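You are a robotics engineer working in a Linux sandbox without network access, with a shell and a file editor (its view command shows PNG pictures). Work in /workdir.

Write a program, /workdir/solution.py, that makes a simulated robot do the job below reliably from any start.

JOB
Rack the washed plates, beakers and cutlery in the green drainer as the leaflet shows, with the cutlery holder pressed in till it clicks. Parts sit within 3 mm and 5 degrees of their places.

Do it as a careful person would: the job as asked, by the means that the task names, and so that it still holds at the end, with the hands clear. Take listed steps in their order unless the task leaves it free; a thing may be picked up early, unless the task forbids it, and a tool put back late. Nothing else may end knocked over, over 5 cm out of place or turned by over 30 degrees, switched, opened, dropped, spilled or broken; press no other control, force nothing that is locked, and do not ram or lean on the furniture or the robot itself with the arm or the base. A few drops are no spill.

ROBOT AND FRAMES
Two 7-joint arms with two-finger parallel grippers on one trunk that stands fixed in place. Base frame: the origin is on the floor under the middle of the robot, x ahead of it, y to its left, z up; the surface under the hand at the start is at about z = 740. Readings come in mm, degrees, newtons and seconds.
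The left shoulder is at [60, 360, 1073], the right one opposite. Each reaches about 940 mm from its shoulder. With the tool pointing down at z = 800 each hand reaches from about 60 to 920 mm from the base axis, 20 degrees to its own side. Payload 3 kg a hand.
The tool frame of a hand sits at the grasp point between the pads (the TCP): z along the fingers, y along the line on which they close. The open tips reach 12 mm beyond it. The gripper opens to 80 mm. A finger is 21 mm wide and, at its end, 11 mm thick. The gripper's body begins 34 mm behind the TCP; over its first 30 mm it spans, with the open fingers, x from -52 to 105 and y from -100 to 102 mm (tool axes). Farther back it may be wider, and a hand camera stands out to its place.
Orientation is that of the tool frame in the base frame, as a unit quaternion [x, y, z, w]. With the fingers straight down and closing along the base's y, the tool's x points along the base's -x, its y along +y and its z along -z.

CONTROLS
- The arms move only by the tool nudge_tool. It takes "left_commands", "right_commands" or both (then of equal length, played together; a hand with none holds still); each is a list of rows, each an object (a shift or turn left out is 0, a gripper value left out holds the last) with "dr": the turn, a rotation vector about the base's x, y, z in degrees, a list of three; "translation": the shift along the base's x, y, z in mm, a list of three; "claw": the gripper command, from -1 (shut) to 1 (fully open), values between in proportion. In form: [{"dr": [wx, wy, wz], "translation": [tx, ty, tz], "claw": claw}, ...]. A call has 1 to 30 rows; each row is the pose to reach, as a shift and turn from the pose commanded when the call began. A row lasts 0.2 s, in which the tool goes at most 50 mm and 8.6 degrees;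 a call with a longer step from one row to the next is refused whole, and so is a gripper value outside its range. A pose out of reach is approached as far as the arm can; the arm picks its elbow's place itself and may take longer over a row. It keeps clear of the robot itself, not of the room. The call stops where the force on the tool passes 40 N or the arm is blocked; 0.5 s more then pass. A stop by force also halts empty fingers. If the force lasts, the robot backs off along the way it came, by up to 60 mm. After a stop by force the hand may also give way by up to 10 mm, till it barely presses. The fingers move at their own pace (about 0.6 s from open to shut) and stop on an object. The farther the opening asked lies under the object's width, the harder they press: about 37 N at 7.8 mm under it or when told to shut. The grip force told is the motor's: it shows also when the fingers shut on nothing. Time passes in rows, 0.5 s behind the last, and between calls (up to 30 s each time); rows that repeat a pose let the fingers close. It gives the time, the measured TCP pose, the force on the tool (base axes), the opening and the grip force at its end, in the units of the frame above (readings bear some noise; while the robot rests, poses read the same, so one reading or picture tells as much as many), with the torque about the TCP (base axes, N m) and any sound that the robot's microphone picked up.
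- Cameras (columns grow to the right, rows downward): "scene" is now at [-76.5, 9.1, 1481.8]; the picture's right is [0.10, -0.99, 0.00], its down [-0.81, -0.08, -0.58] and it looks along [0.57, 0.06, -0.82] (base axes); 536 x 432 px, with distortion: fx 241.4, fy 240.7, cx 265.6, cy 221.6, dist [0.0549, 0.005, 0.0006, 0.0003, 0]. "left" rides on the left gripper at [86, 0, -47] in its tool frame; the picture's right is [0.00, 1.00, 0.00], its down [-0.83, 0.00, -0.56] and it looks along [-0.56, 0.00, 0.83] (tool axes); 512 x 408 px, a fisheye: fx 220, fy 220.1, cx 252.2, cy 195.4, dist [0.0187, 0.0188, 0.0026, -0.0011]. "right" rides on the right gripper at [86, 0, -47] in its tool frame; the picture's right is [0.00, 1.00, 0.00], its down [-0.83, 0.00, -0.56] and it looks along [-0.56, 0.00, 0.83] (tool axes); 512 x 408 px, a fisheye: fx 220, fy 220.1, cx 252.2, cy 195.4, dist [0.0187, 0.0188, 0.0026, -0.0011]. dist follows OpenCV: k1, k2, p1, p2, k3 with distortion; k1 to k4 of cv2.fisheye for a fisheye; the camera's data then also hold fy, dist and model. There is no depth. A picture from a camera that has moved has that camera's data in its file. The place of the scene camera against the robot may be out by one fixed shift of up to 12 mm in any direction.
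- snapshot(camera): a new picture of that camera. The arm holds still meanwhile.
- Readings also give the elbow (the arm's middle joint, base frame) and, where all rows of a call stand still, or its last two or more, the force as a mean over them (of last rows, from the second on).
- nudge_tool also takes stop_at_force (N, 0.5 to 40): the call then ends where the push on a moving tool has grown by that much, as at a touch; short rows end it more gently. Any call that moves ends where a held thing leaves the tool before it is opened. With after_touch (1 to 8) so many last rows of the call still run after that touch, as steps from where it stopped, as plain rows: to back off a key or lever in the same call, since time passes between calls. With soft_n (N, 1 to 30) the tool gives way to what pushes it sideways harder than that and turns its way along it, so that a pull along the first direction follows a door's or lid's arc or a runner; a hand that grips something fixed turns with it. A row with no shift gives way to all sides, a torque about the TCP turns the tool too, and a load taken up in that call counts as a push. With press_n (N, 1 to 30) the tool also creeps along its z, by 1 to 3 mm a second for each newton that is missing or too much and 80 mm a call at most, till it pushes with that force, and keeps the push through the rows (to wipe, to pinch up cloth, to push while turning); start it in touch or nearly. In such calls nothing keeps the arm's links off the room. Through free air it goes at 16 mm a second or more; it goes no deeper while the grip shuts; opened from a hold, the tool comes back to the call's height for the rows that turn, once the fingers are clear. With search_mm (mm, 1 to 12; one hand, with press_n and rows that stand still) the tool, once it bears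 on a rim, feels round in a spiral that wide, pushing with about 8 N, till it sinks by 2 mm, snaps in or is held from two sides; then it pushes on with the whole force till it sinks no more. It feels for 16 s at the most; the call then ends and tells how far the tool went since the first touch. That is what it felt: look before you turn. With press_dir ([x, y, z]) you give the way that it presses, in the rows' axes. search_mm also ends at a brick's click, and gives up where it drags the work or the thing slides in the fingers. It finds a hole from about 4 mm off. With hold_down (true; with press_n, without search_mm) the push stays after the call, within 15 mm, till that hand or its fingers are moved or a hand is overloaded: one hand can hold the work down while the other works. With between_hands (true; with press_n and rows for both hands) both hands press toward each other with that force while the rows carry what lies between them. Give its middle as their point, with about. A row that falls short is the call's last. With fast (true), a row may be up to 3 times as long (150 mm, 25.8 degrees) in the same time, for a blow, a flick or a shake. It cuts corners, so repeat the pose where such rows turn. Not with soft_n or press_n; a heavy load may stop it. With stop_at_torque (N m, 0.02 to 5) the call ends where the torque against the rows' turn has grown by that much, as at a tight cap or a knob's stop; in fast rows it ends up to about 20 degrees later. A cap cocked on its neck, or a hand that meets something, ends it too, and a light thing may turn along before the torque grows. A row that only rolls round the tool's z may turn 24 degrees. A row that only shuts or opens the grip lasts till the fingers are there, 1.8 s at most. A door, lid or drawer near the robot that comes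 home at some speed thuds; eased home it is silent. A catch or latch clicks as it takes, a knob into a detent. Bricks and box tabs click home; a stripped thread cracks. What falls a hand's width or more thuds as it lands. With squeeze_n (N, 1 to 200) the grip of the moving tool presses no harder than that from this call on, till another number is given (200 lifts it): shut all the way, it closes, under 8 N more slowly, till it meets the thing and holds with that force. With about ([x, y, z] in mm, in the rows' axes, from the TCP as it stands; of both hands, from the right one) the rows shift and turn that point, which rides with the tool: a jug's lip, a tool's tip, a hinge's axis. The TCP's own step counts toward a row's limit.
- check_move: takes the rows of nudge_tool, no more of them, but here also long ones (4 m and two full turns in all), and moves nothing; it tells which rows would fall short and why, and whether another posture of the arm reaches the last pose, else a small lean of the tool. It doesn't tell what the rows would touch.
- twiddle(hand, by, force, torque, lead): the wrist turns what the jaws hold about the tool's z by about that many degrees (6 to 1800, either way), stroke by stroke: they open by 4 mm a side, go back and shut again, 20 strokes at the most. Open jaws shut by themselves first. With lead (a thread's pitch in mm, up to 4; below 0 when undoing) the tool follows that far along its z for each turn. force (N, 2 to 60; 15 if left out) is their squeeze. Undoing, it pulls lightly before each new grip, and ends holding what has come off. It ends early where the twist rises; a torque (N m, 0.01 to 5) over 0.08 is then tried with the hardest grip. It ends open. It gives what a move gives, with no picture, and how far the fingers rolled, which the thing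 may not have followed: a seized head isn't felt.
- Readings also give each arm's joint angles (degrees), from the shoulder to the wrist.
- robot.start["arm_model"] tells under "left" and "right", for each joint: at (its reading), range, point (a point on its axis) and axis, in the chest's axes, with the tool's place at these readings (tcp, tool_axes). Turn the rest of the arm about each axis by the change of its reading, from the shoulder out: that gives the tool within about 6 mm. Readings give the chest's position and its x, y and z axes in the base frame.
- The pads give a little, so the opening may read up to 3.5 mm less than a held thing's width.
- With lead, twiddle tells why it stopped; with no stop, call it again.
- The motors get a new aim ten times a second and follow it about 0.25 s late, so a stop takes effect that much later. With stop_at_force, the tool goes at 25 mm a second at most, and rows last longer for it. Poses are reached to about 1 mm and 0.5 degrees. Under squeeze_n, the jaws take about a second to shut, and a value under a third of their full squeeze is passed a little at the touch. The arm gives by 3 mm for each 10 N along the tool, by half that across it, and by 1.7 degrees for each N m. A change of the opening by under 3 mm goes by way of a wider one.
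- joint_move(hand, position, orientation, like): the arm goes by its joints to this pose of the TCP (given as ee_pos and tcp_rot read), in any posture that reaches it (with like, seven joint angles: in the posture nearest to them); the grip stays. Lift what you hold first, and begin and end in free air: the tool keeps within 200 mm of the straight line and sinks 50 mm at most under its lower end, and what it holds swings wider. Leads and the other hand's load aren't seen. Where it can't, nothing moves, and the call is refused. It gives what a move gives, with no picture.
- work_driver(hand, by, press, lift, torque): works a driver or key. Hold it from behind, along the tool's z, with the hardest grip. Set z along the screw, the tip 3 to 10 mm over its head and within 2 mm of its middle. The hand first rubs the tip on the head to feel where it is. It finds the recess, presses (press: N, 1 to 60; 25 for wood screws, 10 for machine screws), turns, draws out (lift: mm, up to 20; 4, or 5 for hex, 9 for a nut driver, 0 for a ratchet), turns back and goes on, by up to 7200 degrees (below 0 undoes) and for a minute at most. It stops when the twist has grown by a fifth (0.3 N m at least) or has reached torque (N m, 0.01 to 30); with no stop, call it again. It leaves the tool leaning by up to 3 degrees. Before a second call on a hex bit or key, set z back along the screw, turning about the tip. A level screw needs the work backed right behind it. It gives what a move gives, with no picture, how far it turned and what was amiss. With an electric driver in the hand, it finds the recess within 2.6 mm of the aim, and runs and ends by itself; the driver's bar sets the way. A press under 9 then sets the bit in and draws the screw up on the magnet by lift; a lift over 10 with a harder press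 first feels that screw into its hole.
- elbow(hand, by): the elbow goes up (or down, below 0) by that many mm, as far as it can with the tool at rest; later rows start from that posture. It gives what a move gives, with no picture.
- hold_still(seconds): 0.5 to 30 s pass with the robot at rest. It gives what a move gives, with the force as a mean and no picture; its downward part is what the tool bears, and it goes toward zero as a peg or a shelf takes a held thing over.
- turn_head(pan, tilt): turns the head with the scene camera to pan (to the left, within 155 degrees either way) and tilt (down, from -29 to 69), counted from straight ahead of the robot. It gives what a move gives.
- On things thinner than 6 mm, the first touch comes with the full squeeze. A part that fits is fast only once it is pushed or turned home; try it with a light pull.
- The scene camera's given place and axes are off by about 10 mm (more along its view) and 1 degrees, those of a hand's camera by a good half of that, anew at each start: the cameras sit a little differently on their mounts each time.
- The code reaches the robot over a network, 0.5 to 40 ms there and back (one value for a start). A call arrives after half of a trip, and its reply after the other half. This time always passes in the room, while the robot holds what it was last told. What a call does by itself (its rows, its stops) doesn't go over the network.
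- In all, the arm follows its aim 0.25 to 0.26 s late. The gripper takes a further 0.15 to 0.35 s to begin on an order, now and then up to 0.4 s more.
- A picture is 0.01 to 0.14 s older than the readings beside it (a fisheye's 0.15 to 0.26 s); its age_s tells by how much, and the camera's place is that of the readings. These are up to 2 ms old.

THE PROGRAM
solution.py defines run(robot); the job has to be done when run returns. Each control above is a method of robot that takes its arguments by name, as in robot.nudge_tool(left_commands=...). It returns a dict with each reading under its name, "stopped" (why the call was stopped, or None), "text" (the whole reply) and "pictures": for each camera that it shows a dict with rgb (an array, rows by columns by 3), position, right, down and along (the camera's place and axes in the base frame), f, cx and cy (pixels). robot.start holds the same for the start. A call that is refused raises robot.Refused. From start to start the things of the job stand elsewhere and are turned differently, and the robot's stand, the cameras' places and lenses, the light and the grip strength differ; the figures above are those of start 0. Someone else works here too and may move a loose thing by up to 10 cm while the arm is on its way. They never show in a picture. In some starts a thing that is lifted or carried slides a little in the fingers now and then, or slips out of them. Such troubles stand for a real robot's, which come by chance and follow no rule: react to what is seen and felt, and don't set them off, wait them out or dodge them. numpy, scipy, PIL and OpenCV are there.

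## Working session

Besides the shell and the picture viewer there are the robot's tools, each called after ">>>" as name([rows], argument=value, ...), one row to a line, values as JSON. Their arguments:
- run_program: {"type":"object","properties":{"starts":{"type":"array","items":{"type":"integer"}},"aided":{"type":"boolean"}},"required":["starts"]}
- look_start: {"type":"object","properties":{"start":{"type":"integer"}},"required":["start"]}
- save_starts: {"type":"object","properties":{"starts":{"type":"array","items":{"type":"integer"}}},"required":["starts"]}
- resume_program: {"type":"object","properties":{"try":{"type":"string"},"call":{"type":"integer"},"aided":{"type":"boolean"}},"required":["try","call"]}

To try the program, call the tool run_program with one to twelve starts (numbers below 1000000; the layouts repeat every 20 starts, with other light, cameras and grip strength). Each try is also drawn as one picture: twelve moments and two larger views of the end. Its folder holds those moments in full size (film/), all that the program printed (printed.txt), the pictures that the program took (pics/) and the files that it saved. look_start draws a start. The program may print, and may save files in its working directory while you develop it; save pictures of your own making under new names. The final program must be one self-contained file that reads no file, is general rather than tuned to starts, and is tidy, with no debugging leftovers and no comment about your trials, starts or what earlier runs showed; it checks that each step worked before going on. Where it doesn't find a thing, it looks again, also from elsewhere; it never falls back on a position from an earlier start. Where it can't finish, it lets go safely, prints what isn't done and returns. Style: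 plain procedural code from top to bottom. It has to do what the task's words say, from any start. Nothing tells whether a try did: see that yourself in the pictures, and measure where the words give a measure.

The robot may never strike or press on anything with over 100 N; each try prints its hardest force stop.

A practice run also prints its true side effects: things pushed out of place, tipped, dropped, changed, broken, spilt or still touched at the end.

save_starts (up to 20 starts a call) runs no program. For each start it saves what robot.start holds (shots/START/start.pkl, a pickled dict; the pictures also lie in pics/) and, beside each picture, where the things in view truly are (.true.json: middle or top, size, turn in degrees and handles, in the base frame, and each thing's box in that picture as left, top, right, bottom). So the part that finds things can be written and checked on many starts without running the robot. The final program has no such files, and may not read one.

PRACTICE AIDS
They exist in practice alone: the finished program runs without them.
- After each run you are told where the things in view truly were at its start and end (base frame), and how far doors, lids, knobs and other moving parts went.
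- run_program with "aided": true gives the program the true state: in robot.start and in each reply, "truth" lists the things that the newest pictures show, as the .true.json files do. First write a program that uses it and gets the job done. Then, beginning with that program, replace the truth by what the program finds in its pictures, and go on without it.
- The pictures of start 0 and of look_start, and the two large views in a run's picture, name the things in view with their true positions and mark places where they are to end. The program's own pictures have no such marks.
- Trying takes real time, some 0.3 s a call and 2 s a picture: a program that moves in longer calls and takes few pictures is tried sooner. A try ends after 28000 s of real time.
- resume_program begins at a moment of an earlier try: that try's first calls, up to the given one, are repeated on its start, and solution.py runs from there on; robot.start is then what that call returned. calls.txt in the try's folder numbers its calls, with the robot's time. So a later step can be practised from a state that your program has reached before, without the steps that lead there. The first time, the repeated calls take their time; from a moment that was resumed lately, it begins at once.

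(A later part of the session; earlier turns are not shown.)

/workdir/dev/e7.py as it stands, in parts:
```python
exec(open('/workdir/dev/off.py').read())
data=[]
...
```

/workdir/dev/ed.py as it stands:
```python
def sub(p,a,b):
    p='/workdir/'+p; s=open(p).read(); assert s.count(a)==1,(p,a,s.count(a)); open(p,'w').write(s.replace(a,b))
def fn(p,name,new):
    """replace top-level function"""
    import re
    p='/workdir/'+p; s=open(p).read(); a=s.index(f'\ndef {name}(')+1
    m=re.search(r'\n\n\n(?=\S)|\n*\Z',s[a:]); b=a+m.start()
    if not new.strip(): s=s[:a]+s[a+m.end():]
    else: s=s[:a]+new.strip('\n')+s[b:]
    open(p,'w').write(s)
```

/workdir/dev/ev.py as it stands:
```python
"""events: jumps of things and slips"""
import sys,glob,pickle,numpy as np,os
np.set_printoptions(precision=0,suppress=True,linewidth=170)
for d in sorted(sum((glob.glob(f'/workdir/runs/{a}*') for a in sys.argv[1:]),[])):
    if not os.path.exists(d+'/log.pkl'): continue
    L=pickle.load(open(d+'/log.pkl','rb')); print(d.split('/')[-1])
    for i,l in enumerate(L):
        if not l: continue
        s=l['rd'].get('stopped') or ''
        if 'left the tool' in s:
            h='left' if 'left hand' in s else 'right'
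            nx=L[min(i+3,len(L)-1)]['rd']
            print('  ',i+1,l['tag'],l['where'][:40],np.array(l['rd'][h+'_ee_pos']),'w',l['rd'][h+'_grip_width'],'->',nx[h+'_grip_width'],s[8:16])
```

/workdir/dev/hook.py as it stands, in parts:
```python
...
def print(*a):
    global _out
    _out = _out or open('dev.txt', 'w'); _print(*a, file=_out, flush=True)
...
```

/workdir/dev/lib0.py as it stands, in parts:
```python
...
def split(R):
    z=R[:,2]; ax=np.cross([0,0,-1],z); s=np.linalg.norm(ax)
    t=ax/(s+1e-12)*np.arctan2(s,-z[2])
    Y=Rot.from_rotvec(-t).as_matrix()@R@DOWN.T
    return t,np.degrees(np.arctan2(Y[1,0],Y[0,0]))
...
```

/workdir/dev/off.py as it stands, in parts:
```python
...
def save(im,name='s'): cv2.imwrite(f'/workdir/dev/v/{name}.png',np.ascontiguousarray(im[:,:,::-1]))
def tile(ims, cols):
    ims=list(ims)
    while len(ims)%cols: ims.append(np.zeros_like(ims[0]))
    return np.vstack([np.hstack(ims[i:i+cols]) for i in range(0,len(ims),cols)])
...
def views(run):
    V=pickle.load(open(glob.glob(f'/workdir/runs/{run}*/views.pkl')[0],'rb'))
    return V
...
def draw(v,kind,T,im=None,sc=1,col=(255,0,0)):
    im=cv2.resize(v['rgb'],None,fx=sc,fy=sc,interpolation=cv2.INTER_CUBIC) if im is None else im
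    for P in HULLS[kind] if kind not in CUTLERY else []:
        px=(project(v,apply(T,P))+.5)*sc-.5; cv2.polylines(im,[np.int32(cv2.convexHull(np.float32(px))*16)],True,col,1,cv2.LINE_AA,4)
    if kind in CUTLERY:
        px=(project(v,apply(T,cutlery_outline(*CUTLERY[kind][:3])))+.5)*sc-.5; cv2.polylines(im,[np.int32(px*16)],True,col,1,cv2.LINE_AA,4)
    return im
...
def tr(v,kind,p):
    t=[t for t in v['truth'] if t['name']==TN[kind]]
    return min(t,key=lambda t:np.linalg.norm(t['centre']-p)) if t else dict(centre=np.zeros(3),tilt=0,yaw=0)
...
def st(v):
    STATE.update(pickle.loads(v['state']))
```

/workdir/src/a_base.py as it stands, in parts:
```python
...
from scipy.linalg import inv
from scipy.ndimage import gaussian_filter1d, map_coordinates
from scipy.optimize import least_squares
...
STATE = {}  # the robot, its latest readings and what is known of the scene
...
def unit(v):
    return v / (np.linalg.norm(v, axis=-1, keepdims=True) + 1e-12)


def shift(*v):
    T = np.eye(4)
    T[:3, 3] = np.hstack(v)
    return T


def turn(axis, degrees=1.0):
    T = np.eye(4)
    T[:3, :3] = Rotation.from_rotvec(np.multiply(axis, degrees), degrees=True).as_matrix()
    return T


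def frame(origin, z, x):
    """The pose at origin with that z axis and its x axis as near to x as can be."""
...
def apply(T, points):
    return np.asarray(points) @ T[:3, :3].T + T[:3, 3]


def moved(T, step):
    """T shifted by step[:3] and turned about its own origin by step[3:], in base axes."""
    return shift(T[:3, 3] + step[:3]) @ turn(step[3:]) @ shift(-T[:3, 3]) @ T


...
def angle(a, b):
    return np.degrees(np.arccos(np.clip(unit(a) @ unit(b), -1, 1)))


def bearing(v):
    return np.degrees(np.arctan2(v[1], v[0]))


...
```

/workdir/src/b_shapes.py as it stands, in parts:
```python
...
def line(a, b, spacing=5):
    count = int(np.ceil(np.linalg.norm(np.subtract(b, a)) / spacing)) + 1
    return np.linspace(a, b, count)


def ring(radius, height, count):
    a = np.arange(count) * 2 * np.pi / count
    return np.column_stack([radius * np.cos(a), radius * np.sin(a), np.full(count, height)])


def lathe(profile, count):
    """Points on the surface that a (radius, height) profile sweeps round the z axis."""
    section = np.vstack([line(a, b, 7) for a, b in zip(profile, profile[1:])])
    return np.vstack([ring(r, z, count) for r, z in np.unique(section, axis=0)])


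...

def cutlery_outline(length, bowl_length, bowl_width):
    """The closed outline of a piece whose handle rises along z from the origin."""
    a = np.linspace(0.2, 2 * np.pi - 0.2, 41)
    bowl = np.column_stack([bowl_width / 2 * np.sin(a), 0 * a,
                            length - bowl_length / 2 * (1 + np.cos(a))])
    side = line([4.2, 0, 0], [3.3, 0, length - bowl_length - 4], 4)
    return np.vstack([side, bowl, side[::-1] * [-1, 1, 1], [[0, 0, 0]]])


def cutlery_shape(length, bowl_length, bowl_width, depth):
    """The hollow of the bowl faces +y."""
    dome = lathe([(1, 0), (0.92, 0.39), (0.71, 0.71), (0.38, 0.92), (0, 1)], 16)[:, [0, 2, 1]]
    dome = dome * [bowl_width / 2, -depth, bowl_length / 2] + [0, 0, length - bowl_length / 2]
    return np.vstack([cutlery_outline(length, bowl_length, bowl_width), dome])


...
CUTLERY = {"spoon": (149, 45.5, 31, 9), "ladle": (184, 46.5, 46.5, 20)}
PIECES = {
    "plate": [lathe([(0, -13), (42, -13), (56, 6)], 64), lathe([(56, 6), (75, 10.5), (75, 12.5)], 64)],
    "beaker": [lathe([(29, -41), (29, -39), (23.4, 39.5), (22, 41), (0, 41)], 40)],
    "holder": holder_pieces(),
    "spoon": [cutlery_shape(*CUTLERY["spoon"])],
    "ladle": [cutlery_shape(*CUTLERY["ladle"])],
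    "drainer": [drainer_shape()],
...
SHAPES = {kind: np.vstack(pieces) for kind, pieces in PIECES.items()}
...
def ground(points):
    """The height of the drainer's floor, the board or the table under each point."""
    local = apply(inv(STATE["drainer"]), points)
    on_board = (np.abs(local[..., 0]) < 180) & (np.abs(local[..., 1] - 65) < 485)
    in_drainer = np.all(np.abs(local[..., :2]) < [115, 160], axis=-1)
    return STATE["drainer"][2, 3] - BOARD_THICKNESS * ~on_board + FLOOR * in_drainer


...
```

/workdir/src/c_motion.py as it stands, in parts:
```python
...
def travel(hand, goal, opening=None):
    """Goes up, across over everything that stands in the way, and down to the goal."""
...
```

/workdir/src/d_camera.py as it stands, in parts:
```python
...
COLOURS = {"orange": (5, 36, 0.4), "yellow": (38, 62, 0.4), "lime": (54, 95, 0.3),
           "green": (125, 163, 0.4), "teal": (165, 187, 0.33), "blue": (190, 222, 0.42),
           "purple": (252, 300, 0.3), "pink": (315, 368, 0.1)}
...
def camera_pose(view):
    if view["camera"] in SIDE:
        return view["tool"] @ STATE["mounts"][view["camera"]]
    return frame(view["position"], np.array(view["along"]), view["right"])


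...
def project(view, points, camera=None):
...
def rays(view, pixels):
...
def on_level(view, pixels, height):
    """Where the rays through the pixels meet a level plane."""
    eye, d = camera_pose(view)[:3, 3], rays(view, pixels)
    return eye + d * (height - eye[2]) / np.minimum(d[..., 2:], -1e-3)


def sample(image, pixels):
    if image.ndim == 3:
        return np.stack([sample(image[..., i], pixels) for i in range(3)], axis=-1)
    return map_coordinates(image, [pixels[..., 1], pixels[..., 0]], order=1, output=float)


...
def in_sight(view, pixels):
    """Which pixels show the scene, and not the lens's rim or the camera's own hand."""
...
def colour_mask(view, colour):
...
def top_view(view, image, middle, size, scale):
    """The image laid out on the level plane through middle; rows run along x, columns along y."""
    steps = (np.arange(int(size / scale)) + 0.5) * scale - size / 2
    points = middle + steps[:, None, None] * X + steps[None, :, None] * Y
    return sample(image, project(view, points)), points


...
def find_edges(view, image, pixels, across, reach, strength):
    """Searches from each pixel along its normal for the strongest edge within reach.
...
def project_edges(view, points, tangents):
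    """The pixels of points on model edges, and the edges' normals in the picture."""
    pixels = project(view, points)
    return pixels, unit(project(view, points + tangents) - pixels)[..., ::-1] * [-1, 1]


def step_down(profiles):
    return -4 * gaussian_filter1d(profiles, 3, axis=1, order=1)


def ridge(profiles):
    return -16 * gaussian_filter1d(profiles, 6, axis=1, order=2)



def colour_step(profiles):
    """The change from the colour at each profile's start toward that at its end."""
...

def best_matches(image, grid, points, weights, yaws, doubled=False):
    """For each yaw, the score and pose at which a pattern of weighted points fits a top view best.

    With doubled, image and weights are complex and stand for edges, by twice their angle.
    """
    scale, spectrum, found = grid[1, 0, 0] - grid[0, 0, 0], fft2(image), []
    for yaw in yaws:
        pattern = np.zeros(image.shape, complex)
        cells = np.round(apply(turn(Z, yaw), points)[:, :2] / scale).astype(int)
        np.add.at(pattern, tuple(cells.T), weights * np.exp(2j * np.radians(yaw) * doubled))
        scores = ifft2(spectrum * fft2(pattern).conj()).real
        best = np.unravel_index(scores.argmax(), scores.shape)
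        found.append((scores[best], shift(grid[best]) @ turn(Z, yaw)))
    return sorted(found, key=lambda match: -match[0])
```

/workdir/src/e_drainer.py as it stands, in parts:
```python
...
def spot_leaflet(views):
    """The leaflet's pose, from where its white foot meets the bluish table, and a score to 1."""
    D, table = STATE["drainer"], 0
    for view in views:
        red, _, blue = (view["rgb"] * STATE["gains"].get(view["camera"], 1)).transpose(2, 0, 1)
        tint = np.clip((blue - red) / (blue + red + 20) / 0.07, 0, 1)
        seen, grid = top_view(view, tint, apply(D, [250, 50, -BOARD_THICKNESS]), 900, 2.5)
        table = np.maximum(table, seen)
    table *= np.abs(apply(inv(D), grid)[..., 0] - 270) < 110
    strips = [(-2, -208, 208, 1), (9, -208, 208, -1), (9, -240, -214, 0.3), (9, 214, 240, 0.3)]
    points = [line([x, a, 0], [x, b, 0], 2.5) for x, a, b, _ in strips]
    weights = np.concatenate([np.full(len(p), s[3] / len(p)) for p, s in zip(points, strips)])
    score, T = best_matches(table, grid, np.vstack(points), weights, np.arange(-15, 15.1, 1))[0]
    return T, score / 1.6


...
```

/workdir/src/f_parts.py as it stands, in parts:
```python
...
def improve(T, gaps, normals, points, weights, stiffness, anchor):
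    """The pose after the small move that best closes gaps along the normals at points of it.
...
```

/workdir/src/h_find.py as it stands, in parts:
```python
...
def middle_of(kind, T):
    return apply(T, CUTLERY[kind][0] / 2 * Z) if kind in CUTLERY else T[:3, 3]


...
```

View /workdir/dev/v/s.png

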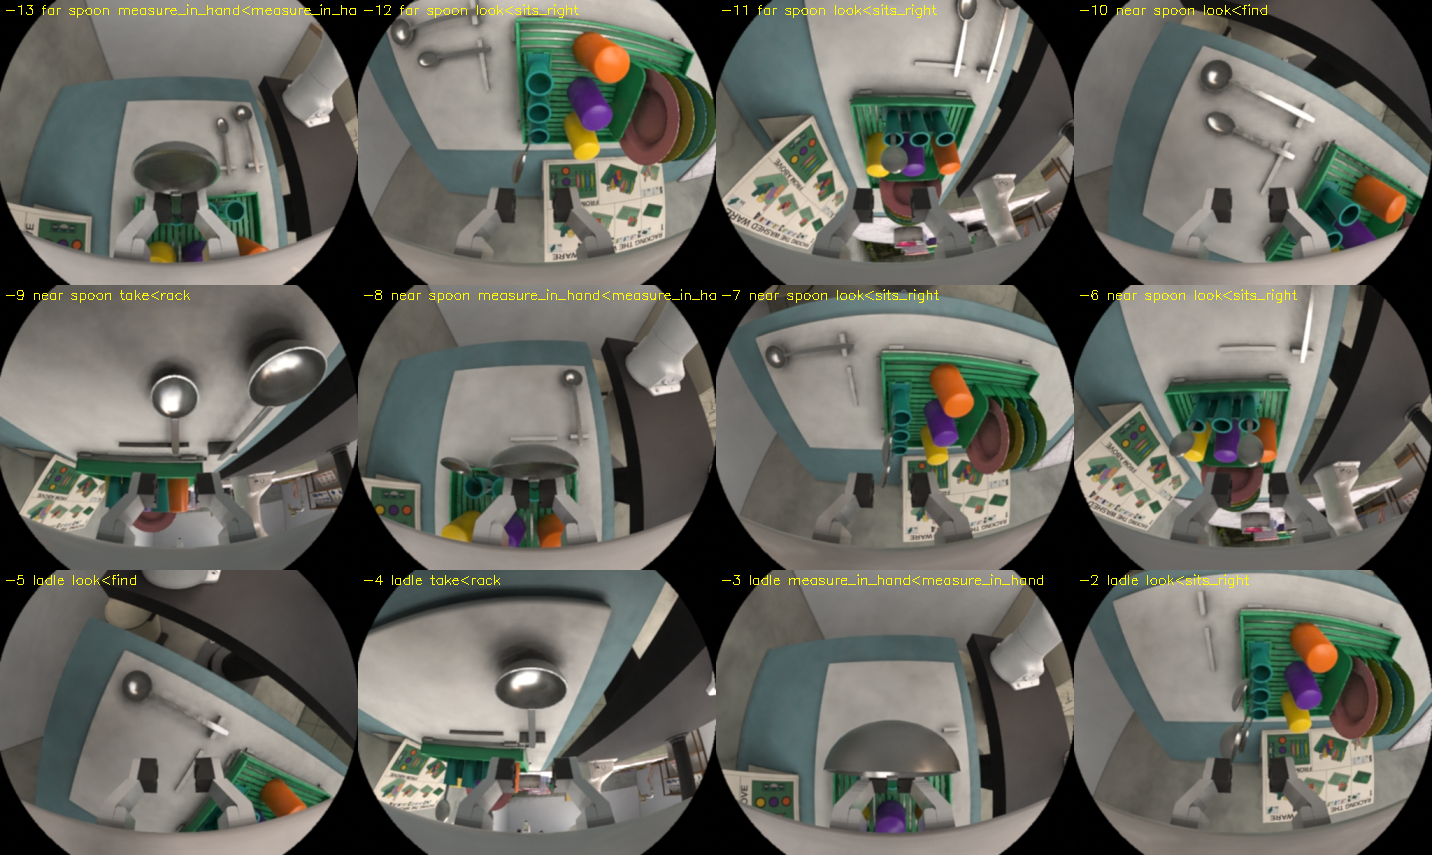

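```bash
cd /workdir
cp -r src dev/src_023; cat > src/g_cutlery.py <<'E'

# ---------------------------------------------------------------- seeing cutlery

def log_colours(view):
    if "log" not in view:
        view["log"] = np.log(view["rgb"] + 20.0)
    return view["log"]


def any_step(profiles):
    return np.sqrt((step_down(profiles) ** 2).mean(2))


def edge_field(image):
    """Edges as complex numbers, up to 1 in size, at twice the angle of their normals."""
    down, right = np.gradient(cv2.GaussianBlur(image, (0, 0), 0.8), axis=(0, 1))
    field = ((down + 1j * right) ** 2).mean(2)
    return field / (np.abs(field) + 0.03 ** 2)


def outline_scores(view, kind, poses):
    """For each pose, how well both the handle and the bowl's rim lie along edges of the view."""
    field, scores = edge_field(log_colours(view)), 1
    for points in OUTLINES[kind]:
        pixels = project(view, points @ poses[:, :3, :3].transpose(0, 2, 1) + poses[:, None, :3, 3])
        across = unit(np.gradient(pixels, axis=1)) @ [1, -1j]
        edges = sample(field.real, pixels) + 1j * sample(field.imag, pixels)
        scores *= np.maximum((edges * across.conj() ** 2).real.mean(1), 0.02)
    return np.sqrt(scores)


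def cutlery_edges(kind, T, eye):
    """Points on the handle's sides and round the bowl's silhouette, and the direction there."""
    bowl = apply(T, PIECES[kind][1])
    sight = inv(frame(eye, bowl.mean(0) - eye, [0.36, 0.48, 0.8]))
    flat = apply(sight, bowl)[:, :2] / apply(sight, bowl)[:, 2:]
    ends = cv2.convexHull(flat.astype(np.float32), returnPoints=False)[:, 0]
    ends = np.r_[ends, ends[0]]
    run = np.r_[0, np.cumsum(np.linalg.norm(np.diff(flat[ends], axis=0), axis=1))]
    rim = np.column_stack([np.interp(np.linspace(0, run[-1], 48), run, c) for c in bowl[ends].T])
    handle = apply(T, OUTLINES[kind][0])
    shown = [cv2.pointPolygonTest(flat[ends].astype(np.float32), p[:2] / p[2], False) < 0
             for p in apply(sight, handle)]
    return (np.vstack([handle[shown], rim]),
            unit(np.vstack([np.gradient(handle, axis=0)[shown], np.gradient(rim, axis=0)])))


def fit_cutlery(kind, T, views, pivot, play, reaches=(6, 4, 3, 2, 2)):
    """Moves a piece till its silhouette lies on edges; gives its pose and the worst view's share.

    play tells how readily it shifts along and turns about the axes of the pivot.
    """
    start, motion = inv(pivot) @ T, np.eye(4)
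    for reach in reaches:
        terms, shares = [], []
        for view in views:
            eye = camera_pose(view)[:3, 3]
            points, along = cutlery_edges(kind, T, eye)
            pixels, across = project_edges(view, points, along / 10)
            found, steps = find_edges(view, log_colours(view), pixels, across, reach, any_step)
            normals = unit(np.cross(rays(view, found), along))
            weights = steps ** 2 / (steps ** 2 + 0.03 ** 2)
            weights /= 1 + (2 * np.linalg.norm(found - pixels, axis=1) / reach) ** 2
            terms.append(((normals * (eye - points)).sum(1), normals @ pivot[:3, :3],
                          apply(inv(pivot), points), weights))
            shares.append(weights.sum() / max(in_sight(view, pixels).sum(), 30))
        motion = improve(motion, *map(np.concatenate, zip(*terms)), 1 / np.square(play), np.eye(4))
        T = pivot @ motion @ start
    return T, min(shares)


def lying_pose(kind, bowl, heading, how):
    """A piece with its bowl at a place: handle "propped", handle "down", or "turned over"."""
    length, bowl_length, _, depth = CUTLERY[kind]
    reach = length - bowl_length / 2
    T = shift(bowl[:2], ground(bowl) + (1 if how == "turned over" else depth)) @ turn(Z, heading)
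    fall = (T[2, 3] - 1 - ground(apply(T, -reach * X))) * (how != "propped")
    return (T @ turn(Y, 90 - np.degrees(fall / reach)) @ shift(0, 0, -reach)
            @ turn(Z, -90 if how == "turned over" else 90))


def bowl_of(kind, T):
    return apply(T, (CUTLERY[kind][0] - CUTLERY[kind][1] / 2) * Z)


def fit_lying(kind, T, views, ways=("propped", "down", "turned over")):
    """Fits a piece that lies on the board or table, in whichever way suits the views best."""
    bowl = bowl_of(kind, T)
    fits = []
    for how in ways:
        level = bowl_of(kind, lying_pose(kind, bowl, 0, how))[2]
        place = on_level(views[0], project(views[0], bowl), level)
        pose = lying_pose(kind, place, bearing(T[:3, 2]), how)
        fits.append(fit_cutlery(kind, pose, views, shift(place), [3, 3, 0.2, 0.1, 0.1, 2]))
    return max(fits, key=lambda fit: fit[1])


def spot_cutlery(view, middle):
    """The pieces that lie within some 200 mm of a place: share, kind and pose; best first."""
    found = []
    for kind, (length, bowl_length, _, depth) in CUTLERY.items():
        level = np.r_[middle[:2], STATE["drainer"][2, 3] + depth]
        image, grid = top_view(view, log_colours(view), level, 432, 1.5)
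        local = apply(inv(STATE["drainer"]), grid)
        usable = (image.min(2) > 3) & (local[..., 0] > -230) & (ground(grid) < level[2] - depth + 1)
        field = edge_field(image) * cv2.erode(np.uint8(usable), np.ones((5, 5), np.uint8))
        rim = (OUTLINES[kind][1] - (length - bowl_length / 2) * Z)[:, [2, 0, 1]]
        weights = -(unit(np.gradient(rim, axis=0)) @ [1, 1j, 0]) ** 2 / len(rim)
        scores = match_maps(field, grid, rim, weights, range(0, 180, 15), True).max(0)
        peaks = np.argwhere((scores == maximum_filter(scores, 9)) & (scores > 0.3))
        for row, column in sorted(peaks, key=lambda cell: -scores[tuple(cell)])[:6]:
            poses = np.array([lying_pose(kind, grid[row, column], heading, "propped")
                              for heading in range(360)])
            T = poses[outline_scores(view, kind, poses).argmax()]
            T = fit_lying(kind, T, [view], ("propped",))[0]
            found.append((outline_scores(view, kind, T[None])[0], kind, T))
    pieces = []
    for share, kind, T in sorted(found, key=lambda piece: -piece[0]):
        if all(np.linalg.norm(apply(other, SHAPES[k]) - bowl_of(kind, T), axis=1).min() > 15
               for _, k, other in pieces):
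            pieces.append((share, kind, T))
    return pieces
E
python - <<'E'
exec(open('/workdir/dev/ed.py').read())
sub('src/a_base.py','gaussian_filter1d, map_coordinates','gaussian_filter1d, map_coordinates, maximum_filter')
fn('src/b_shapes.py','cutlery_outline','''
def cutlery_outlines(length, bowl_length, bowl_width, _):
    """Round the handle, which rises along z from the origin, and round the rim of the bowl."""
    side = line([3.3, 0, length - bowl_length - 4], [4.2, 0, 0], 4)
    rim = ring(1, 0, 40)[:, [0, 2, 1]] * [bowl_width / 2, 0, bowl_length / 2]
    return np.vstack([side, side[::-1] * [-1, 1, 1]]), rim + (length - bowl_length / 2) * Z
''')
fn('src/b_shapes.py','cutlery_shape','''
def cutlery_pieces(kind):
    """The handle, and the bowl with its hollow toward +y."""
    length, bowl_length, bowl_width, depth = CUTLERY[kind]
    dome = lathe(ring(1, 0, 28)[:8, :2], 32)[:, [0, 2, 1]] * [bowl_width / 2, -depth, bowl_length / 2]
    handle = np.vstack([OUTLINES[kind][0] + side * Y for side in (-0.5, 0.5)])
    return [handle, dome + (length - bowl_length / 2) * Z]
''')
sub('src/b_shapes.py','''    "spoon": [cutlery_shape(*CUTLERY["spoon"])],
    "ladle": [cutlery_shape(*CUTLERY["ladle"])],''','''    "spoon": cutlery_pieces("spoon"),
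    "ladle": cutlery_pieces("ladle"),''')
sub('src/b_shapes.py','PIECES = {\n','OUTLINES = {kind: cutlery_outlines(*sizes) for kind, sizes in CUTLERY.items()}\nPIECES = {\n')
fn('src/d_camera.py','best_matches','''
def match_maps(image, grid, points, weights, yaws, doubled=False):
    """For each yaw, how well a pattern of weighted points fits at each place of a top view.

    With doubled, image and weights are complex and stand for edges, by twice their angle.
    """
    scale, spectrum, maps = grid[1, 0, 0] - grid[0, 0, 0], fft2(image), []
    for yaw in yaws:
        pattern = np.zeros(image.shape, complex)
        cells = np.round(apply(turn(Z, yaw), points)[:, :2] / scale).astype(int)
        np.add.at(pattern, tuple(cells.T), weights * np.exp(2j * np.radians(yaw) * doubled))
        maps.append(ifft2(spectrum * fft2(pattern).conj()).real)
    return np.array(maps)
''')
sub('src/d_camera.py','order=2)\n\n\n\n','order=2)\n\n\n')
sub('src/e_drainer.py','''    score, T = best_matches(table, grid, np.vstack(points), weights, np.arange(-15, 15.1, 1))[0]
    return T, score / 1.6''','''    scores = match_maps(table, grid, np.vstack(points), weights, range(-15, 16))
    yaw, row, column = np.unravel_index(scores.argmax(), scores.shape)
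    return shift(grid[row, column]) @ turn(Z, yaw - 15), scores.max() / 1.6''')
sub('dev/off.py',"px=(project(v,apply(T,cutlery_outline(*CUTLERY[kind][:3])))+.5)*sc-.5; cv2.polylines(im,[np.int32(px*16)],True,col,1,cv2.LINE_AA,4)",
"for p in (project(v,cutlery_edges(kind,T,camera_pose(v)[:3,3])[0])+.5)*sc-.5: cv2.circle(im,tuple(np.int32(p*16)),12,col,-1,cv2.LINE_AA,4)")
E
cat > dev/c1.py <<'E'
"""spot_cutlery on all find views + first survey view"""
exec(open('/workdir/dev/off.py').read())
good=[];bad=[];miss=[];tt=[]
for d in sorted(sum((glob.glob(f'/workdir/runs/{a}*') for a in sys.argv[1:]),[])):
    r=d.split('/')[-1]; V=views(r); n=0
    for i,v in enumerate(V):
        if not (('spoon' in v['tag'] or 'ladle' in v['tag']) and 'look<find' in v['tag']) or not v['truth']: continue
        n+=1
        if n>4: break
        st(v); mid=on_level(v,[v['cx'],v['cy']],760); t0=time.time(); P=spot_cutlery(v,mid); tt.append(time.time()-t0)
        TT=[t for t in v['truth'] if t['name'] in('rice spoon','small ladle') and t['centre'][2]<775]
        used=[]
        for s,k,T in P:
            t=tr(v,k,middle_of(k,T)); e=middle_of(k,T)-t['centre']
            if np.linalg.norm(e[:2])<8: good.append((s,*e[:2])); used.append(t['centre']); 
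            else: bad.append((round(s,2),r,i,k))
            if np.linalg.norm(e[:2])<8 and s<.45: print('low',r,i,k,round(s,2))
        miss+=[(r,i,t['name'],t['centre']) for t in TT if t['centre'] not in used]
good=np.array(good); print('good',len(good),np.percentile(good[:,0],[0,5,25,50]),good[:,1:].mean(0),good[:,1:].std(0),'time',np.mean(tt)); print('bad',sorted(bad)[::-1][:8]); print('miss',miss)
E
python dev/c1.py 019 020 022
```

```text
low 022_start100 46 spoon 0.39
low 022_start100 48 spoon 0.41
low 022_start100 48 spoon 0.36
low 022_start100 55 ladle 0.38
low 022_start105 52 ladle 0.32
low 022_start106 51 spoon 0.37
good 47 [0.32 0.37 0.55 0.66] [-0.55  1.38] [1.76 1.42] time 3.6964875773379675
bad [(np.float64(0.52), '020_start23', 42, 'ladle'), (np.float64(0.51), '022_start105', 54, 'spoon'), (np.float64(0.49), '020_start23', 52, 'ladle'), (np.float64(0.48), '022_start106', 48, 'ladle'), (np.float64(0.47), '022_start102', 53, 'ladle'), (np.float64(0.47), '022_start102', 50, 'ladle'), (np.float64(0.47), '022_start100', 46, 'spoon'), (np.float64(0.47), '020_start23', 52, 'ladle')]
miss [('022_start105', 52, 'rice spoon', [440.0, -355.0, 755.0]), ('022_start105', 53, 'rice spoon', [440.0, -355.0, 755.0]), ('022_start105', 53, 'rice spoon', [383.0, -355.0, 755.0]), ('022_start105', 53, 'small ladle', [320.0, -372.0, 761.0]), ('022_start105', 54, 'rice spoon', [440.0, -355.0, 755.0]), ('022_start105', 54, 'rice spoon', [383.0, -355.0, 755.0]), ('022_start106', 48, 'small ladle', [320.0, -223.0, 761.0])]
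```

```bash
cd /workdir; cat > dev/c2.py <<'E'
exec(open('/workdir/dev/off.py').read())
ims=[]
for r,i in eval(sys.argv[1]):
    v=views(r)[i]; st(v); P=spot_cutlery(v,on_level(v,[v['cx'],v['cy']],760)); sc=1.3; im=cv2.resize(v['rgb'],None,fx=sc,fy=sc,interpolation=cv2.INTER_CUBIC)
    for s,k,T in P:
        if s>.3: draw(v,k,T,im,sc,(255,0,0) if k=='spoon' else (0,0,255)); cv2.putText(im,f'{s:.2f}',tuple(np.int32(project(v,bowl_of(k,T))*sc+[-60,0])),0,.5,(255,255,0),1)
    ims.append(im)
save(tile(ims,2))
E
python dev/c2.py "[('020',42),('022_start100',46),('022_start100',48),('022_start106',48)]"
```

```text
(no output)
```

View /workdir/dev/v/s.png

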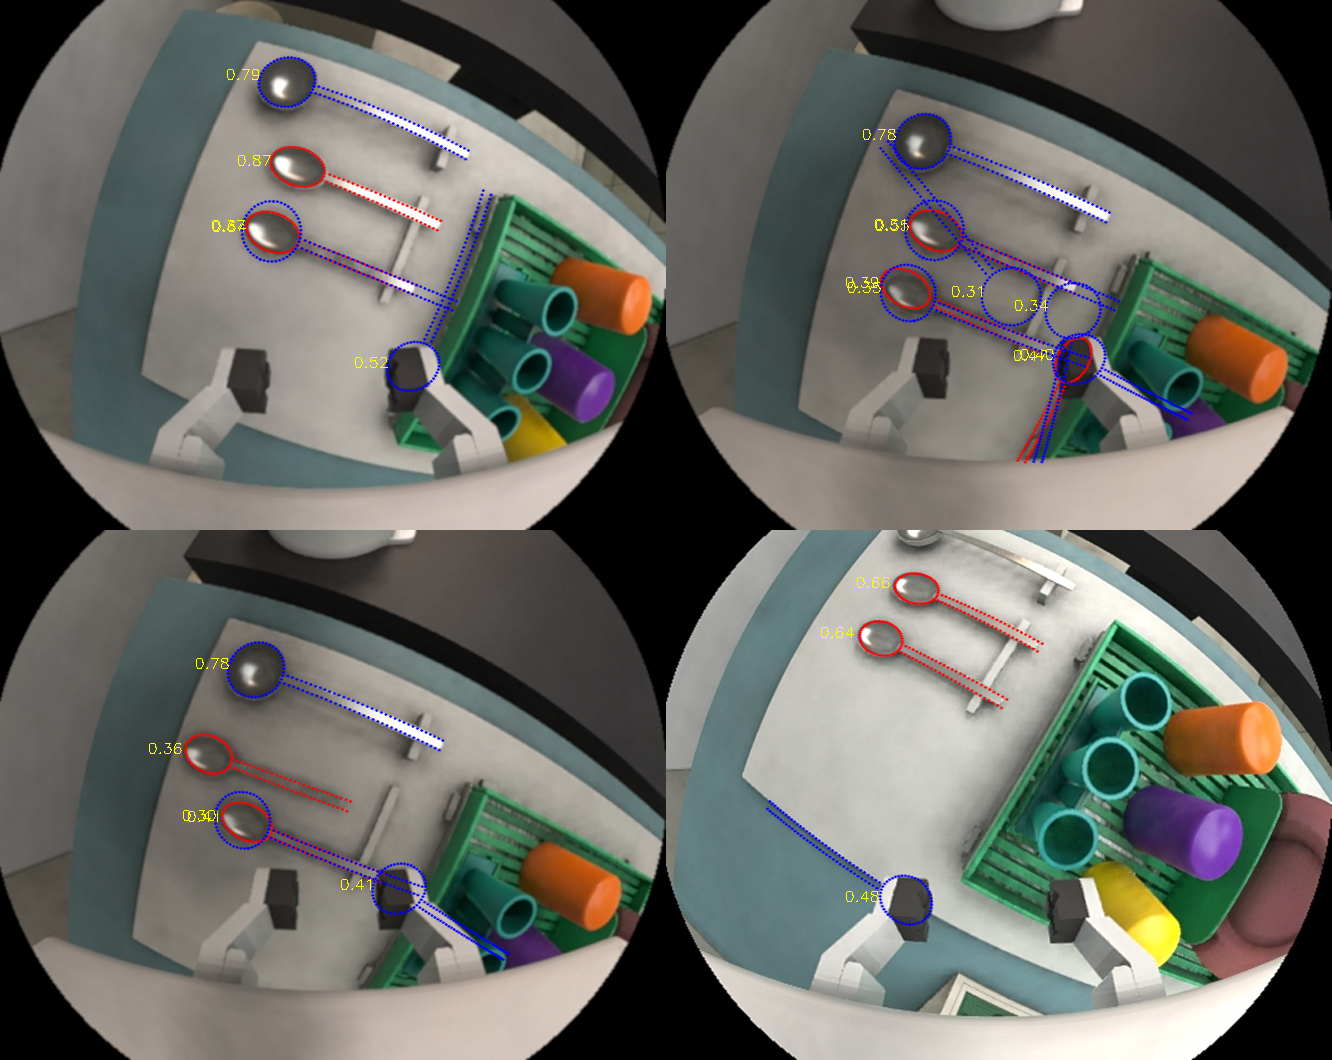

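```bash
cd /workdir; python - <<'E'
exec(open('/workdir/dev/ed.py').read())
fn('src/g_cutlery.py','edge_field','''
def edge_field(image):
    """Edges as complex numbers, up to 1 in size, at twice the angle of their normals."""
    down, right = np.gradient(cv2.GaussianBlur(image, (0, 0), 0.8), axis=(0, 1))
    field = ((down + 1j * right) ** 2).mean(2)
    return field / (np.abs(field) + 0.02 ** 2)


def visible(view):
    """The mask of the pixels that show the scene."""
    if "visible" not in view:
        rows, columns = view["rgb"].shape[:2]
        grid = np.stack(np.meshgrid(np.arange(1, columns, 3), np.arange(1, rows, 3)), axis=-1)
        coarse = np.uint8(in_sight(view, grid.reshape(-1, 2)).reshape(grid.shape[:2]))
        view["visible"] = cv2.resize(cv2.erode(coarse, None), (columns, rows))
    return view["visible"]
''')
fn('src/g_cutlery.py','outline_scores','''
def outline_scores(view, kind, poses):
    """For each pose, how well the handle and, above all, the bowl's rim lie along edges."""
    if "edges" not in view:
        view["edges"] = edge_field(log_colours(view)) * visible(view)
    scores = []
    for points in OUTLINES[kind]:
        pixels = project(view, points @ poses[:, :3, :3].transpose(0, 2, 1) + poses[:, None, :3, 3])
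        across = unit(np.gradient(pixels, axis=1)) @ [1, -1j]
        edges = sample(view["edges"].real, pixels) + 1j * sample(view["edges"].imag, pixels)
        scores.append(np.maximum((edges * across.conj() ** 2).real.mean(1), 0.02))
    STATE['dbg'] = scores
    return np.cbrt(scores[0] * scores[1] ** 2)
''')
fn('src/g_cutlery.py','spot_cutlery','''
def spot_cutlery(view, middle):
    """The pieces that lie within some 200 mm of a place: score, kind and pose; best first."""
    plain = visible(view)
    for colour in COLOURS:
        plain = plain * ~colour_mask(view, colour) if colour not in ("teal", "blue", "pink") else plain
    found = []
    for kind, (length, bowl_length, _, depth) in CUTLERY.items():
        level = np.r_[middle[:2], STATE["drainer"][2, 3] + depth]
        image, grid = top_view(view, log_colours(view), level, 432, 1.5)
        usable = top_view(view, plain, level, 432, 1.5)[0] > 0.9
        usable &= apply(inv(STATE["drainer"]), grid)[..., 0] > -230
        field = edge_field(image) * cv2.erode(np.uint8(usable), np.ones((5, 5), np.uint8))
        rim = (OUTLINES[kind][1] - (length - bowl_length / 2) * Z)[:, [2, 0, 1]]
        weights = -(unit(np.gradient(rim, axis=0)) @ [1, 1j, 0]) ** 2 / len(rim)
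        scores = match_maps(field, grid, rim, weights, range(0, 180, 15), True).max(0)
        peaks = np.argwhere((scores == maximum_filter(scores, 9)) & (scores > 0.4))
        for row, column in sorted(peaks, key=lambda cell: -scores[tuple(cell)])[:5]:
            along_x = lying_pose(kind, grid[row, column], 0, "propped")
            poses = np.array([moved(shift(grid[row, column]), np.r_[0, 0, 0, 0, 0, heading])
                              for heading in range(360)]) @ shift(-grid[row, column]) @ along_x
            T = poses[outline_scores(view, kind, poses).argmax()]
            T = fit_lying(kind, T, [view], ("propped",))[0]
            found.append((outline_scores(view, kind, T[None])[0], kind, T))
    pieces = []
    for score, kind, T in sorted(found, key=lambda piece: -piece[0]):
        if all(np.linalg.norm((apply(other, SHAPES[k]) - bowl_of(kind, T))[:, :2], axis=1).min() > 12
               for _, k, other in pieces):
            pieces.append((score, kind, T))
    return pieces
''')
E
python dev/c1.py 019 020 022
```

```text
good 42 [0.45 0.49 0.66 0.72] [-0.36  1.28] [2.37 1.39] time 1.747489703328986
bad [(np.float64(0.5), '022_start106', 48, 'spoon'), (np.float64(0.47), '020_start23', 52, 'ladle'), (np.float64(0.45), '022_start106', 48, 'ladle'), (np.float64(0.4), '022_start100', 55, 'ladle'), (np.float64(0.39), '022_start100', 46, 'ladle'), (np.float64(0.38), '022_start106', 48, 'ladle'), (np.float64(0.38), '022_start105', 54, 'spoon'), (np.float64(0.38), '022_start102', 47, 'ladle')]
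miss [('022_start100', 55, 'small ladle', [270.0, -273.0, 761.0]), ('022_start105', 52, 'rice spoon', [440.0, -355.0, 755.0]), ('022_start105', 52, 'rice spoon', [383.0, -355.0, 755.0]), ('022_start105', 52, 'small ladle', [320.0, -372.0, 761.0]), ('022_start105', 53, 'rice spoon', [440.0, -355.0, 755.0]), ('022_start105', 53, 'rice spoon', [383.0, -355.0, 755.0]), ('022_start105', 53, 'small ladle', [320.0, -372.0, 761.0]), ('022_start105', 54, 'rice spoon', [440.0, -355.0, 755.0]), ('022_start105', 54, 'rice spoon', [383.0, -355.0, 755.0]), ('022_start106', 48, 'small ladle', [320.0, -223.0, 761.0])]
```

```bash
cd /workdir; python dev/c2.py "[('020',52),('022_start100',55),('022_start105',54),('022_start106',48)]"
```

```text
(no output)
```

View /workdir/dev/v/s.png

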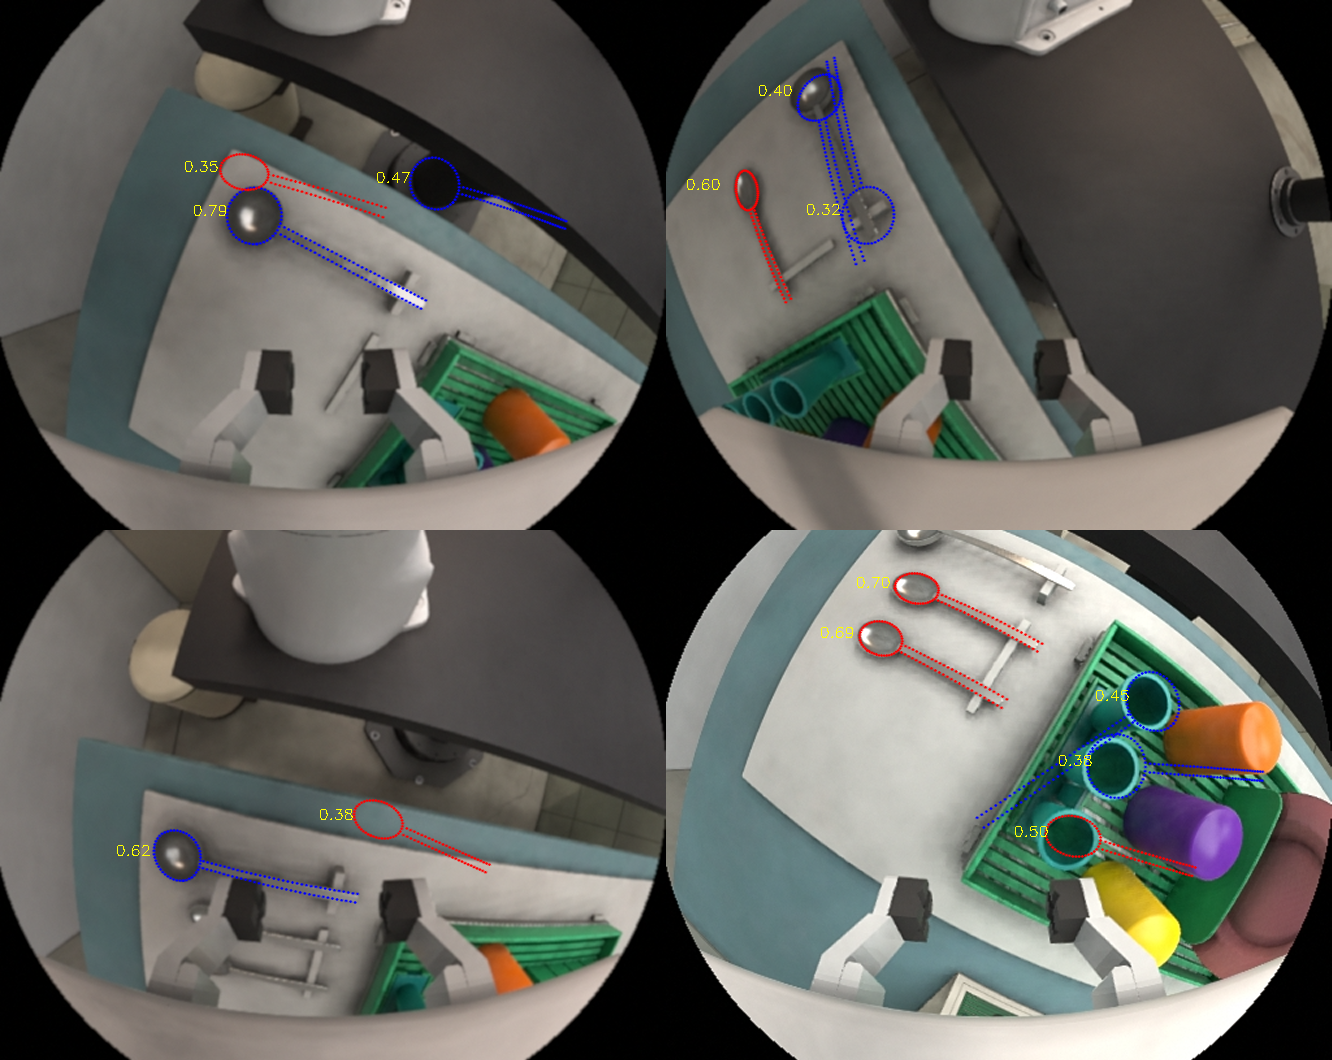

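```bash
cd /workdir; python - <<'E'
exec(open('/workdir/dev/ed.py').read())
fn('src/g_cutlery.py','outline_scores','''
def outline_scores(view, kind, poses):
    """For each pose, how well the handle and, above all, the whole rim lie along edges."""
    if "edges" not in view:
        view["edges"] = edge_field(log_colours(view)) * visible(view)
    fits = []
    for points in OUTLINES[kind]:
        pixels = project(view, points @ poses[:, :3, :3].transpose(0, 2, 1) + poses[:, None, :3, 3])
        across = unit(np.gradient(pixels, axis=1)) @ [1, -1j]
        edges = sample(view["edges"].real, pixels) + 1j * sample(view["edges"].imag, pixels)
        fits.append((edges * across.conj() ** 2).real)
    rim = np.sort(fits[1].reshape(len(poses), 8, -1).mean(2))[:, :5].mean(1)
    return np.cbrt(np.maximum(fits[0].mean(1), 0.02) * np.maximum(rim, 0.02) ** 2)
''')
fn('src/g_cutlery.py','spot_cutlery','''
def spot_cutlery(view, middle):
    """The pieces that lie within some 200 mm of a place: score, kind and pose; best first."""
    _, saturation, value = hsv(view).transpose(2, 0, 1)
    steel = cv2.blur(np.float32((saturation < 0.2) & (value > 0.12)), (9, 9)) * visible(view)
    found = []
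    for kind, (length, bowl_length, _, depth) in CUTLERY.items():
        level = np.r_[middle[:2], STATE["drainer"][2, 3] + depth]
        image, grid = top_view(view, log_colours(view), level, 432, 1.5)
        rim = (OUTLINES[kind][1] - (length - bowl_length / 2) * Z)[:, [2, 0, 1]]
        weights = -(unit(np.gradient(rim, axis=0)) @ [1, 1j, 0]) ** 2 / len(rim)
        scores = match_maps(edge_field(image), grid, rim, weights, range(0, 180, 15), True).max(0)
        scores *= top_view(view, steel, level, 432, 1.5)[0] > 0.7
        scores *= apply(inv(STATE["drainer"]), grid)[..., 0] > -220
        peaks = (scores == maximum_filter(scores, 9)) & (scores > 0.4)
        for bowl in grid[peaks][np.argsort(-scores[peaks])[:5]]:
            along_x = shift(-bowl) @ lying_pose(kind, bowl, 0, "propped")
            poses = np.array([shift(bowl) @ turn(Z, heading) for heading in range(360)]) @ along_x
            T = fit_lying(kind, poses[outline_scores(view, kind, poses).argmax()], [view])[0]
            found.append((outline_scores(view, kind, T[None])[0], kind, T))
    pieces = []
    for score, kind, T in sorted(found, key=lambda piece: -piece[0]):
        if all(np.linalg.norm((apply(other, SHAPES[k]) - bowl_of(kind, T))[:, :2], axis=1).min() > 12
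               for _, k, other in pieces):
            pieces.append((score, kind, T))
    return pieces
''')
fn('src/d_camera.py','colour_mask','''
def hsv(view):
    if "hsv" not in view:
        balanced = view["rgb"] * STATE["gains"].get(view["camera"], np.ones(3)) / 255
        smooth = cv2.GaussianBlur(balanced.astype(np.float32), (0, 0), 0.7)
        view["hsv"] = cv2.cvtColor(smooth, cv2.COLOR_RGB2HSV)
    return view["hsv"]


def colour_mask(view, colour):
    hue, saturation, value = hsv(view).transpose(2, 0, 1)
    low, high, least = COLOURS[colour]
    mask = ((hue - low) % 360 < high - low) & (saturation > least) & (value > 0.035)
    return cv2.morphologyEx(mask.astype(np.uint8), cv2.MORPH_OPEN, np.ones((3, 3), np.uint8)) > 0
''')
E
python dev/c1.py 019 020 022
cat > dev/c3.py <<'E'
"""hover fits and hypothesis shares"""
exec(open('/workdir/dev/off.py').read())
ims=[]
for d in sorted(sum((glob.glob(f'/workdir/runs/{a}*') for a in sys.argv[1:]),[])):
    r=d.split('/')[-1]; V=views(r); n=0
    for i,v in enumerate(V):
        if not (('spoon' in v['tag'] or 'ladle' in v['tag']) and 'take<' in v['tag']) or not v['truth']: continue
        n+=1
        if n>5: break
        st(v); f=V[i-1]; aim=apply(v['tool'],[0,0,60]); P=spot_cutlery(f,aim)
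        s,k,T=min(P,key=lambda p:np.linalg.norm(middle_of(p[1],p[2])-aim))
        out=[fit_lying(k,T,[f,v],(w,)) for w in ("propped","down","turned over")]
        T2=max(out,key=lambda o:o[1])[0]; t=tr(v,k,middle_of(k,T))
        print(r[-3:],i,k,f'{s:.2f}',np.array([o[1] for o in out]),(middle_of(k,T2)-t['centre']).round(1),t['tilt'],round(bearing(T2[:3,2]),1))
E
python dev/c3.py 020 022
```

```text
low 022_start100 55 spoon 0.44
low 022_start106 51 spoon 0.39
good 40 [0.39 0.47 0.59 0.67] [0.14 0.95] [2.39 0.98] time 3.064415693283081
bad [(np.float64(0.57), '022_start100', 50, 'ladle'), (np.float64(0.47), '022_start100', 50, 'spoon'), (np.float64(0.43), '022_start100', 48, 'ladle'), (np.float64(0.38), '020_start23', 42, 'spoon'), (np.float64(0.3), '022_start106', 48, 'spoon'), (np.float64(0.28), '022_start102', 47, 'ladle'), (np.float64(0.28), '022_start100', 46, 'ladle'), (np.float64(0.26), '022_start105', 55, 'ladle')]
miss [('022_start100', 48, 'rice spoon', [390.0, -255.0, 755.0]), ('022_start100', 50, 'rice spoon', [347.0, -307.0, 752.0]), ('022_start100', 55, 'small ladle', [270.0, -273.0, 761.0]), ('022_start105', 52, 'rice spoon', [440.0, -355.0, 755.0]), ('022_start105', 52, 'rice spoon', [383.0, -355.0, 755.0]), ('022_start105', 52, 'small ladle', [320.0, -372.0, 761.0]), ('022_start105', 53, 'rice spoon', [440.0, -355.0, 755.0]), ('022_start105', 53, 'rice spoon', [383.0, -355.0, 755.0]), ('022_start105', 53, 'small ladle', [320.0, -372.0, 761.0]), ('022_start105', 54, 'rice spoon', [440.0, -355.0, 755.0]), ('022_start105', 54, 'rice spoon', [383.0, -355.0, 755.0]), ('022_start106', 48, 'small ladle', [320.0, -223.0, 761.0])]
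t23 43 spoon 0.63 [0.5  0.41 0.36] [-0.4  1.   4. ] 90 -90.3
t23 48 spoon 0.60 [0.52 0.45 0.33] [-0.2  2.2  4. ] 90 -90.1
t23 53 ladle 0.76 [0.49 0.34 0.32] [-0.1  0.9  9.2] 90 -90.1
100 47 spoon 0.56 [0.55 0.51 0.32] [-0.2  2.   3.9] 90 -90.0
100 49 spoon 0.48 [0.32 0.31 0.24] [4.2 2.6 6.9] 86 -91.9
100 51 ladle 0.57 [0.09 0.3  0.27] [ 76.7 -15.6   0.5] 90 -87.0
100 57 spoon 0.62 [0.57 0.52 0.34] [-0.2  1.9  3.9] 90 -90.1
100 60 spoon 0.62 [0.51 0.52 0.34] [0.2 1.8 0.6] 90 -90.7
102 48 ladle 0.27 [0.13 0.15 0.19] [ 58.5 -11.3  -9.9] 90 62.6
102 51 spoon 0.68 [0.63 0.61 0.43] [-0.5  2.4  6.9] 86 -90.3
102 54 spoon 0.68 [0.61 0.63 0.42] [0.3 3.4 4. ] 86 -90.4
102 59 spoon 0.64 [0.56 0.48 0.26] [-0.4  2.1  4.1] 90 -90.4
102 64 ladle 0.74 [0.45 0.29 0.22] [-0.3  1.3  9.3] 90 -90.3
105 56 ladle 0.82 [0.45 0.22 0.11] [-0.8  0.1  9.2] 90 -90.0
105 58 ladle 0.80 [0.46 0.25 0.24] [-0.5  0.8  9.1] 90 -89.8
105 60 ladle 0.81 [0.5  0.21 0.13] [-0.5  0.5  9.1] 90 -89.7
105 62 ladle 0.79 [0.47 0.29 0.23] [-0.3  0.3  9. ] 90 -89.8
106 50 spoon 0.64 [0.49 0.41 0.29] [-0.3  1.2  4.9] 90 -90.2
```

```bash
cd /workdir; python dev/c2.py "[('022_start100',48),('022_start100',50)]"; python - <<'E'
exec(open('/workdir/dev/off.py').read())
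for r,i in (('022_start100',48),('022_start100',50),('022_start106',51),('022_start105',55)):
    v=views(r)[i]; st(v); H=hsv(v)
    for t in v['truth']:
        if t['name'] in('rice spoon','small ladle'):
            p=project(v,np.add(t['centre'],[0,-51 if 'sp' in t['name'] else -68,5])).astype(int); print(r,i,t['name'],np.percentile(H[p[1]-5:p[1]+6,p[0]-5:p[0]+6,1],[10,50,90]),np.percentile(H[p[1]-5:p[1]+6,p[0]-5:p[0]+6,2],[10,50,90]))
    p=project(v,apply(STATE['drainer'],[0,-450,-10])).astype(int); print('table',H[p[1],p[0]])
E
```

```text
022_start100 48 rice spoon [0.01 0.03 0.04] [0.3  0.31 0.41]
022_start100 48 rice spoon [0.01 0.02 0.03] [0.29 0.31 0.35]
022_start100 48 small ladle [0.01 0.04 0.06] [0.28 0.47 0.83]
table [192.4    0.27   0.28]
022_start100 50 rice spoon [0.01 0.01 0.04] [0.29 0.32 0.54]
022_start100 50 rice spoon [0.01 0.02 0.03] [0.26 0.29 0.35]
022_start100 50 small ladle [0.01 0.04 0.06] [0.26 0.42 0.81]
table [191.93   0.26   0.24]
022_start106 51 rice spoon [0.01 0.02 0.02] [0.43 0.44 0.55]
022_start106 51 rice spoon [0.01 0.02 0.04] [0.42 0.45 0.61]
022_start106 51 small ladle [0.01 0.02 0.04] [0.39 0.59 1.02]
table [189.61   0.26   0.43]
022_start105 55 rice spoon [0.01 0.02 0.04] [0.36 0.39 0.58]
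022_start105 55 rice spoon [0.   0.02 0.05] [0.37 0.41 0.57]
022_start105 55 small ladle [0.01 0.03 0.06] [0.3  0.42 0.96]
table [191.89   0.25   0.4 ]
```

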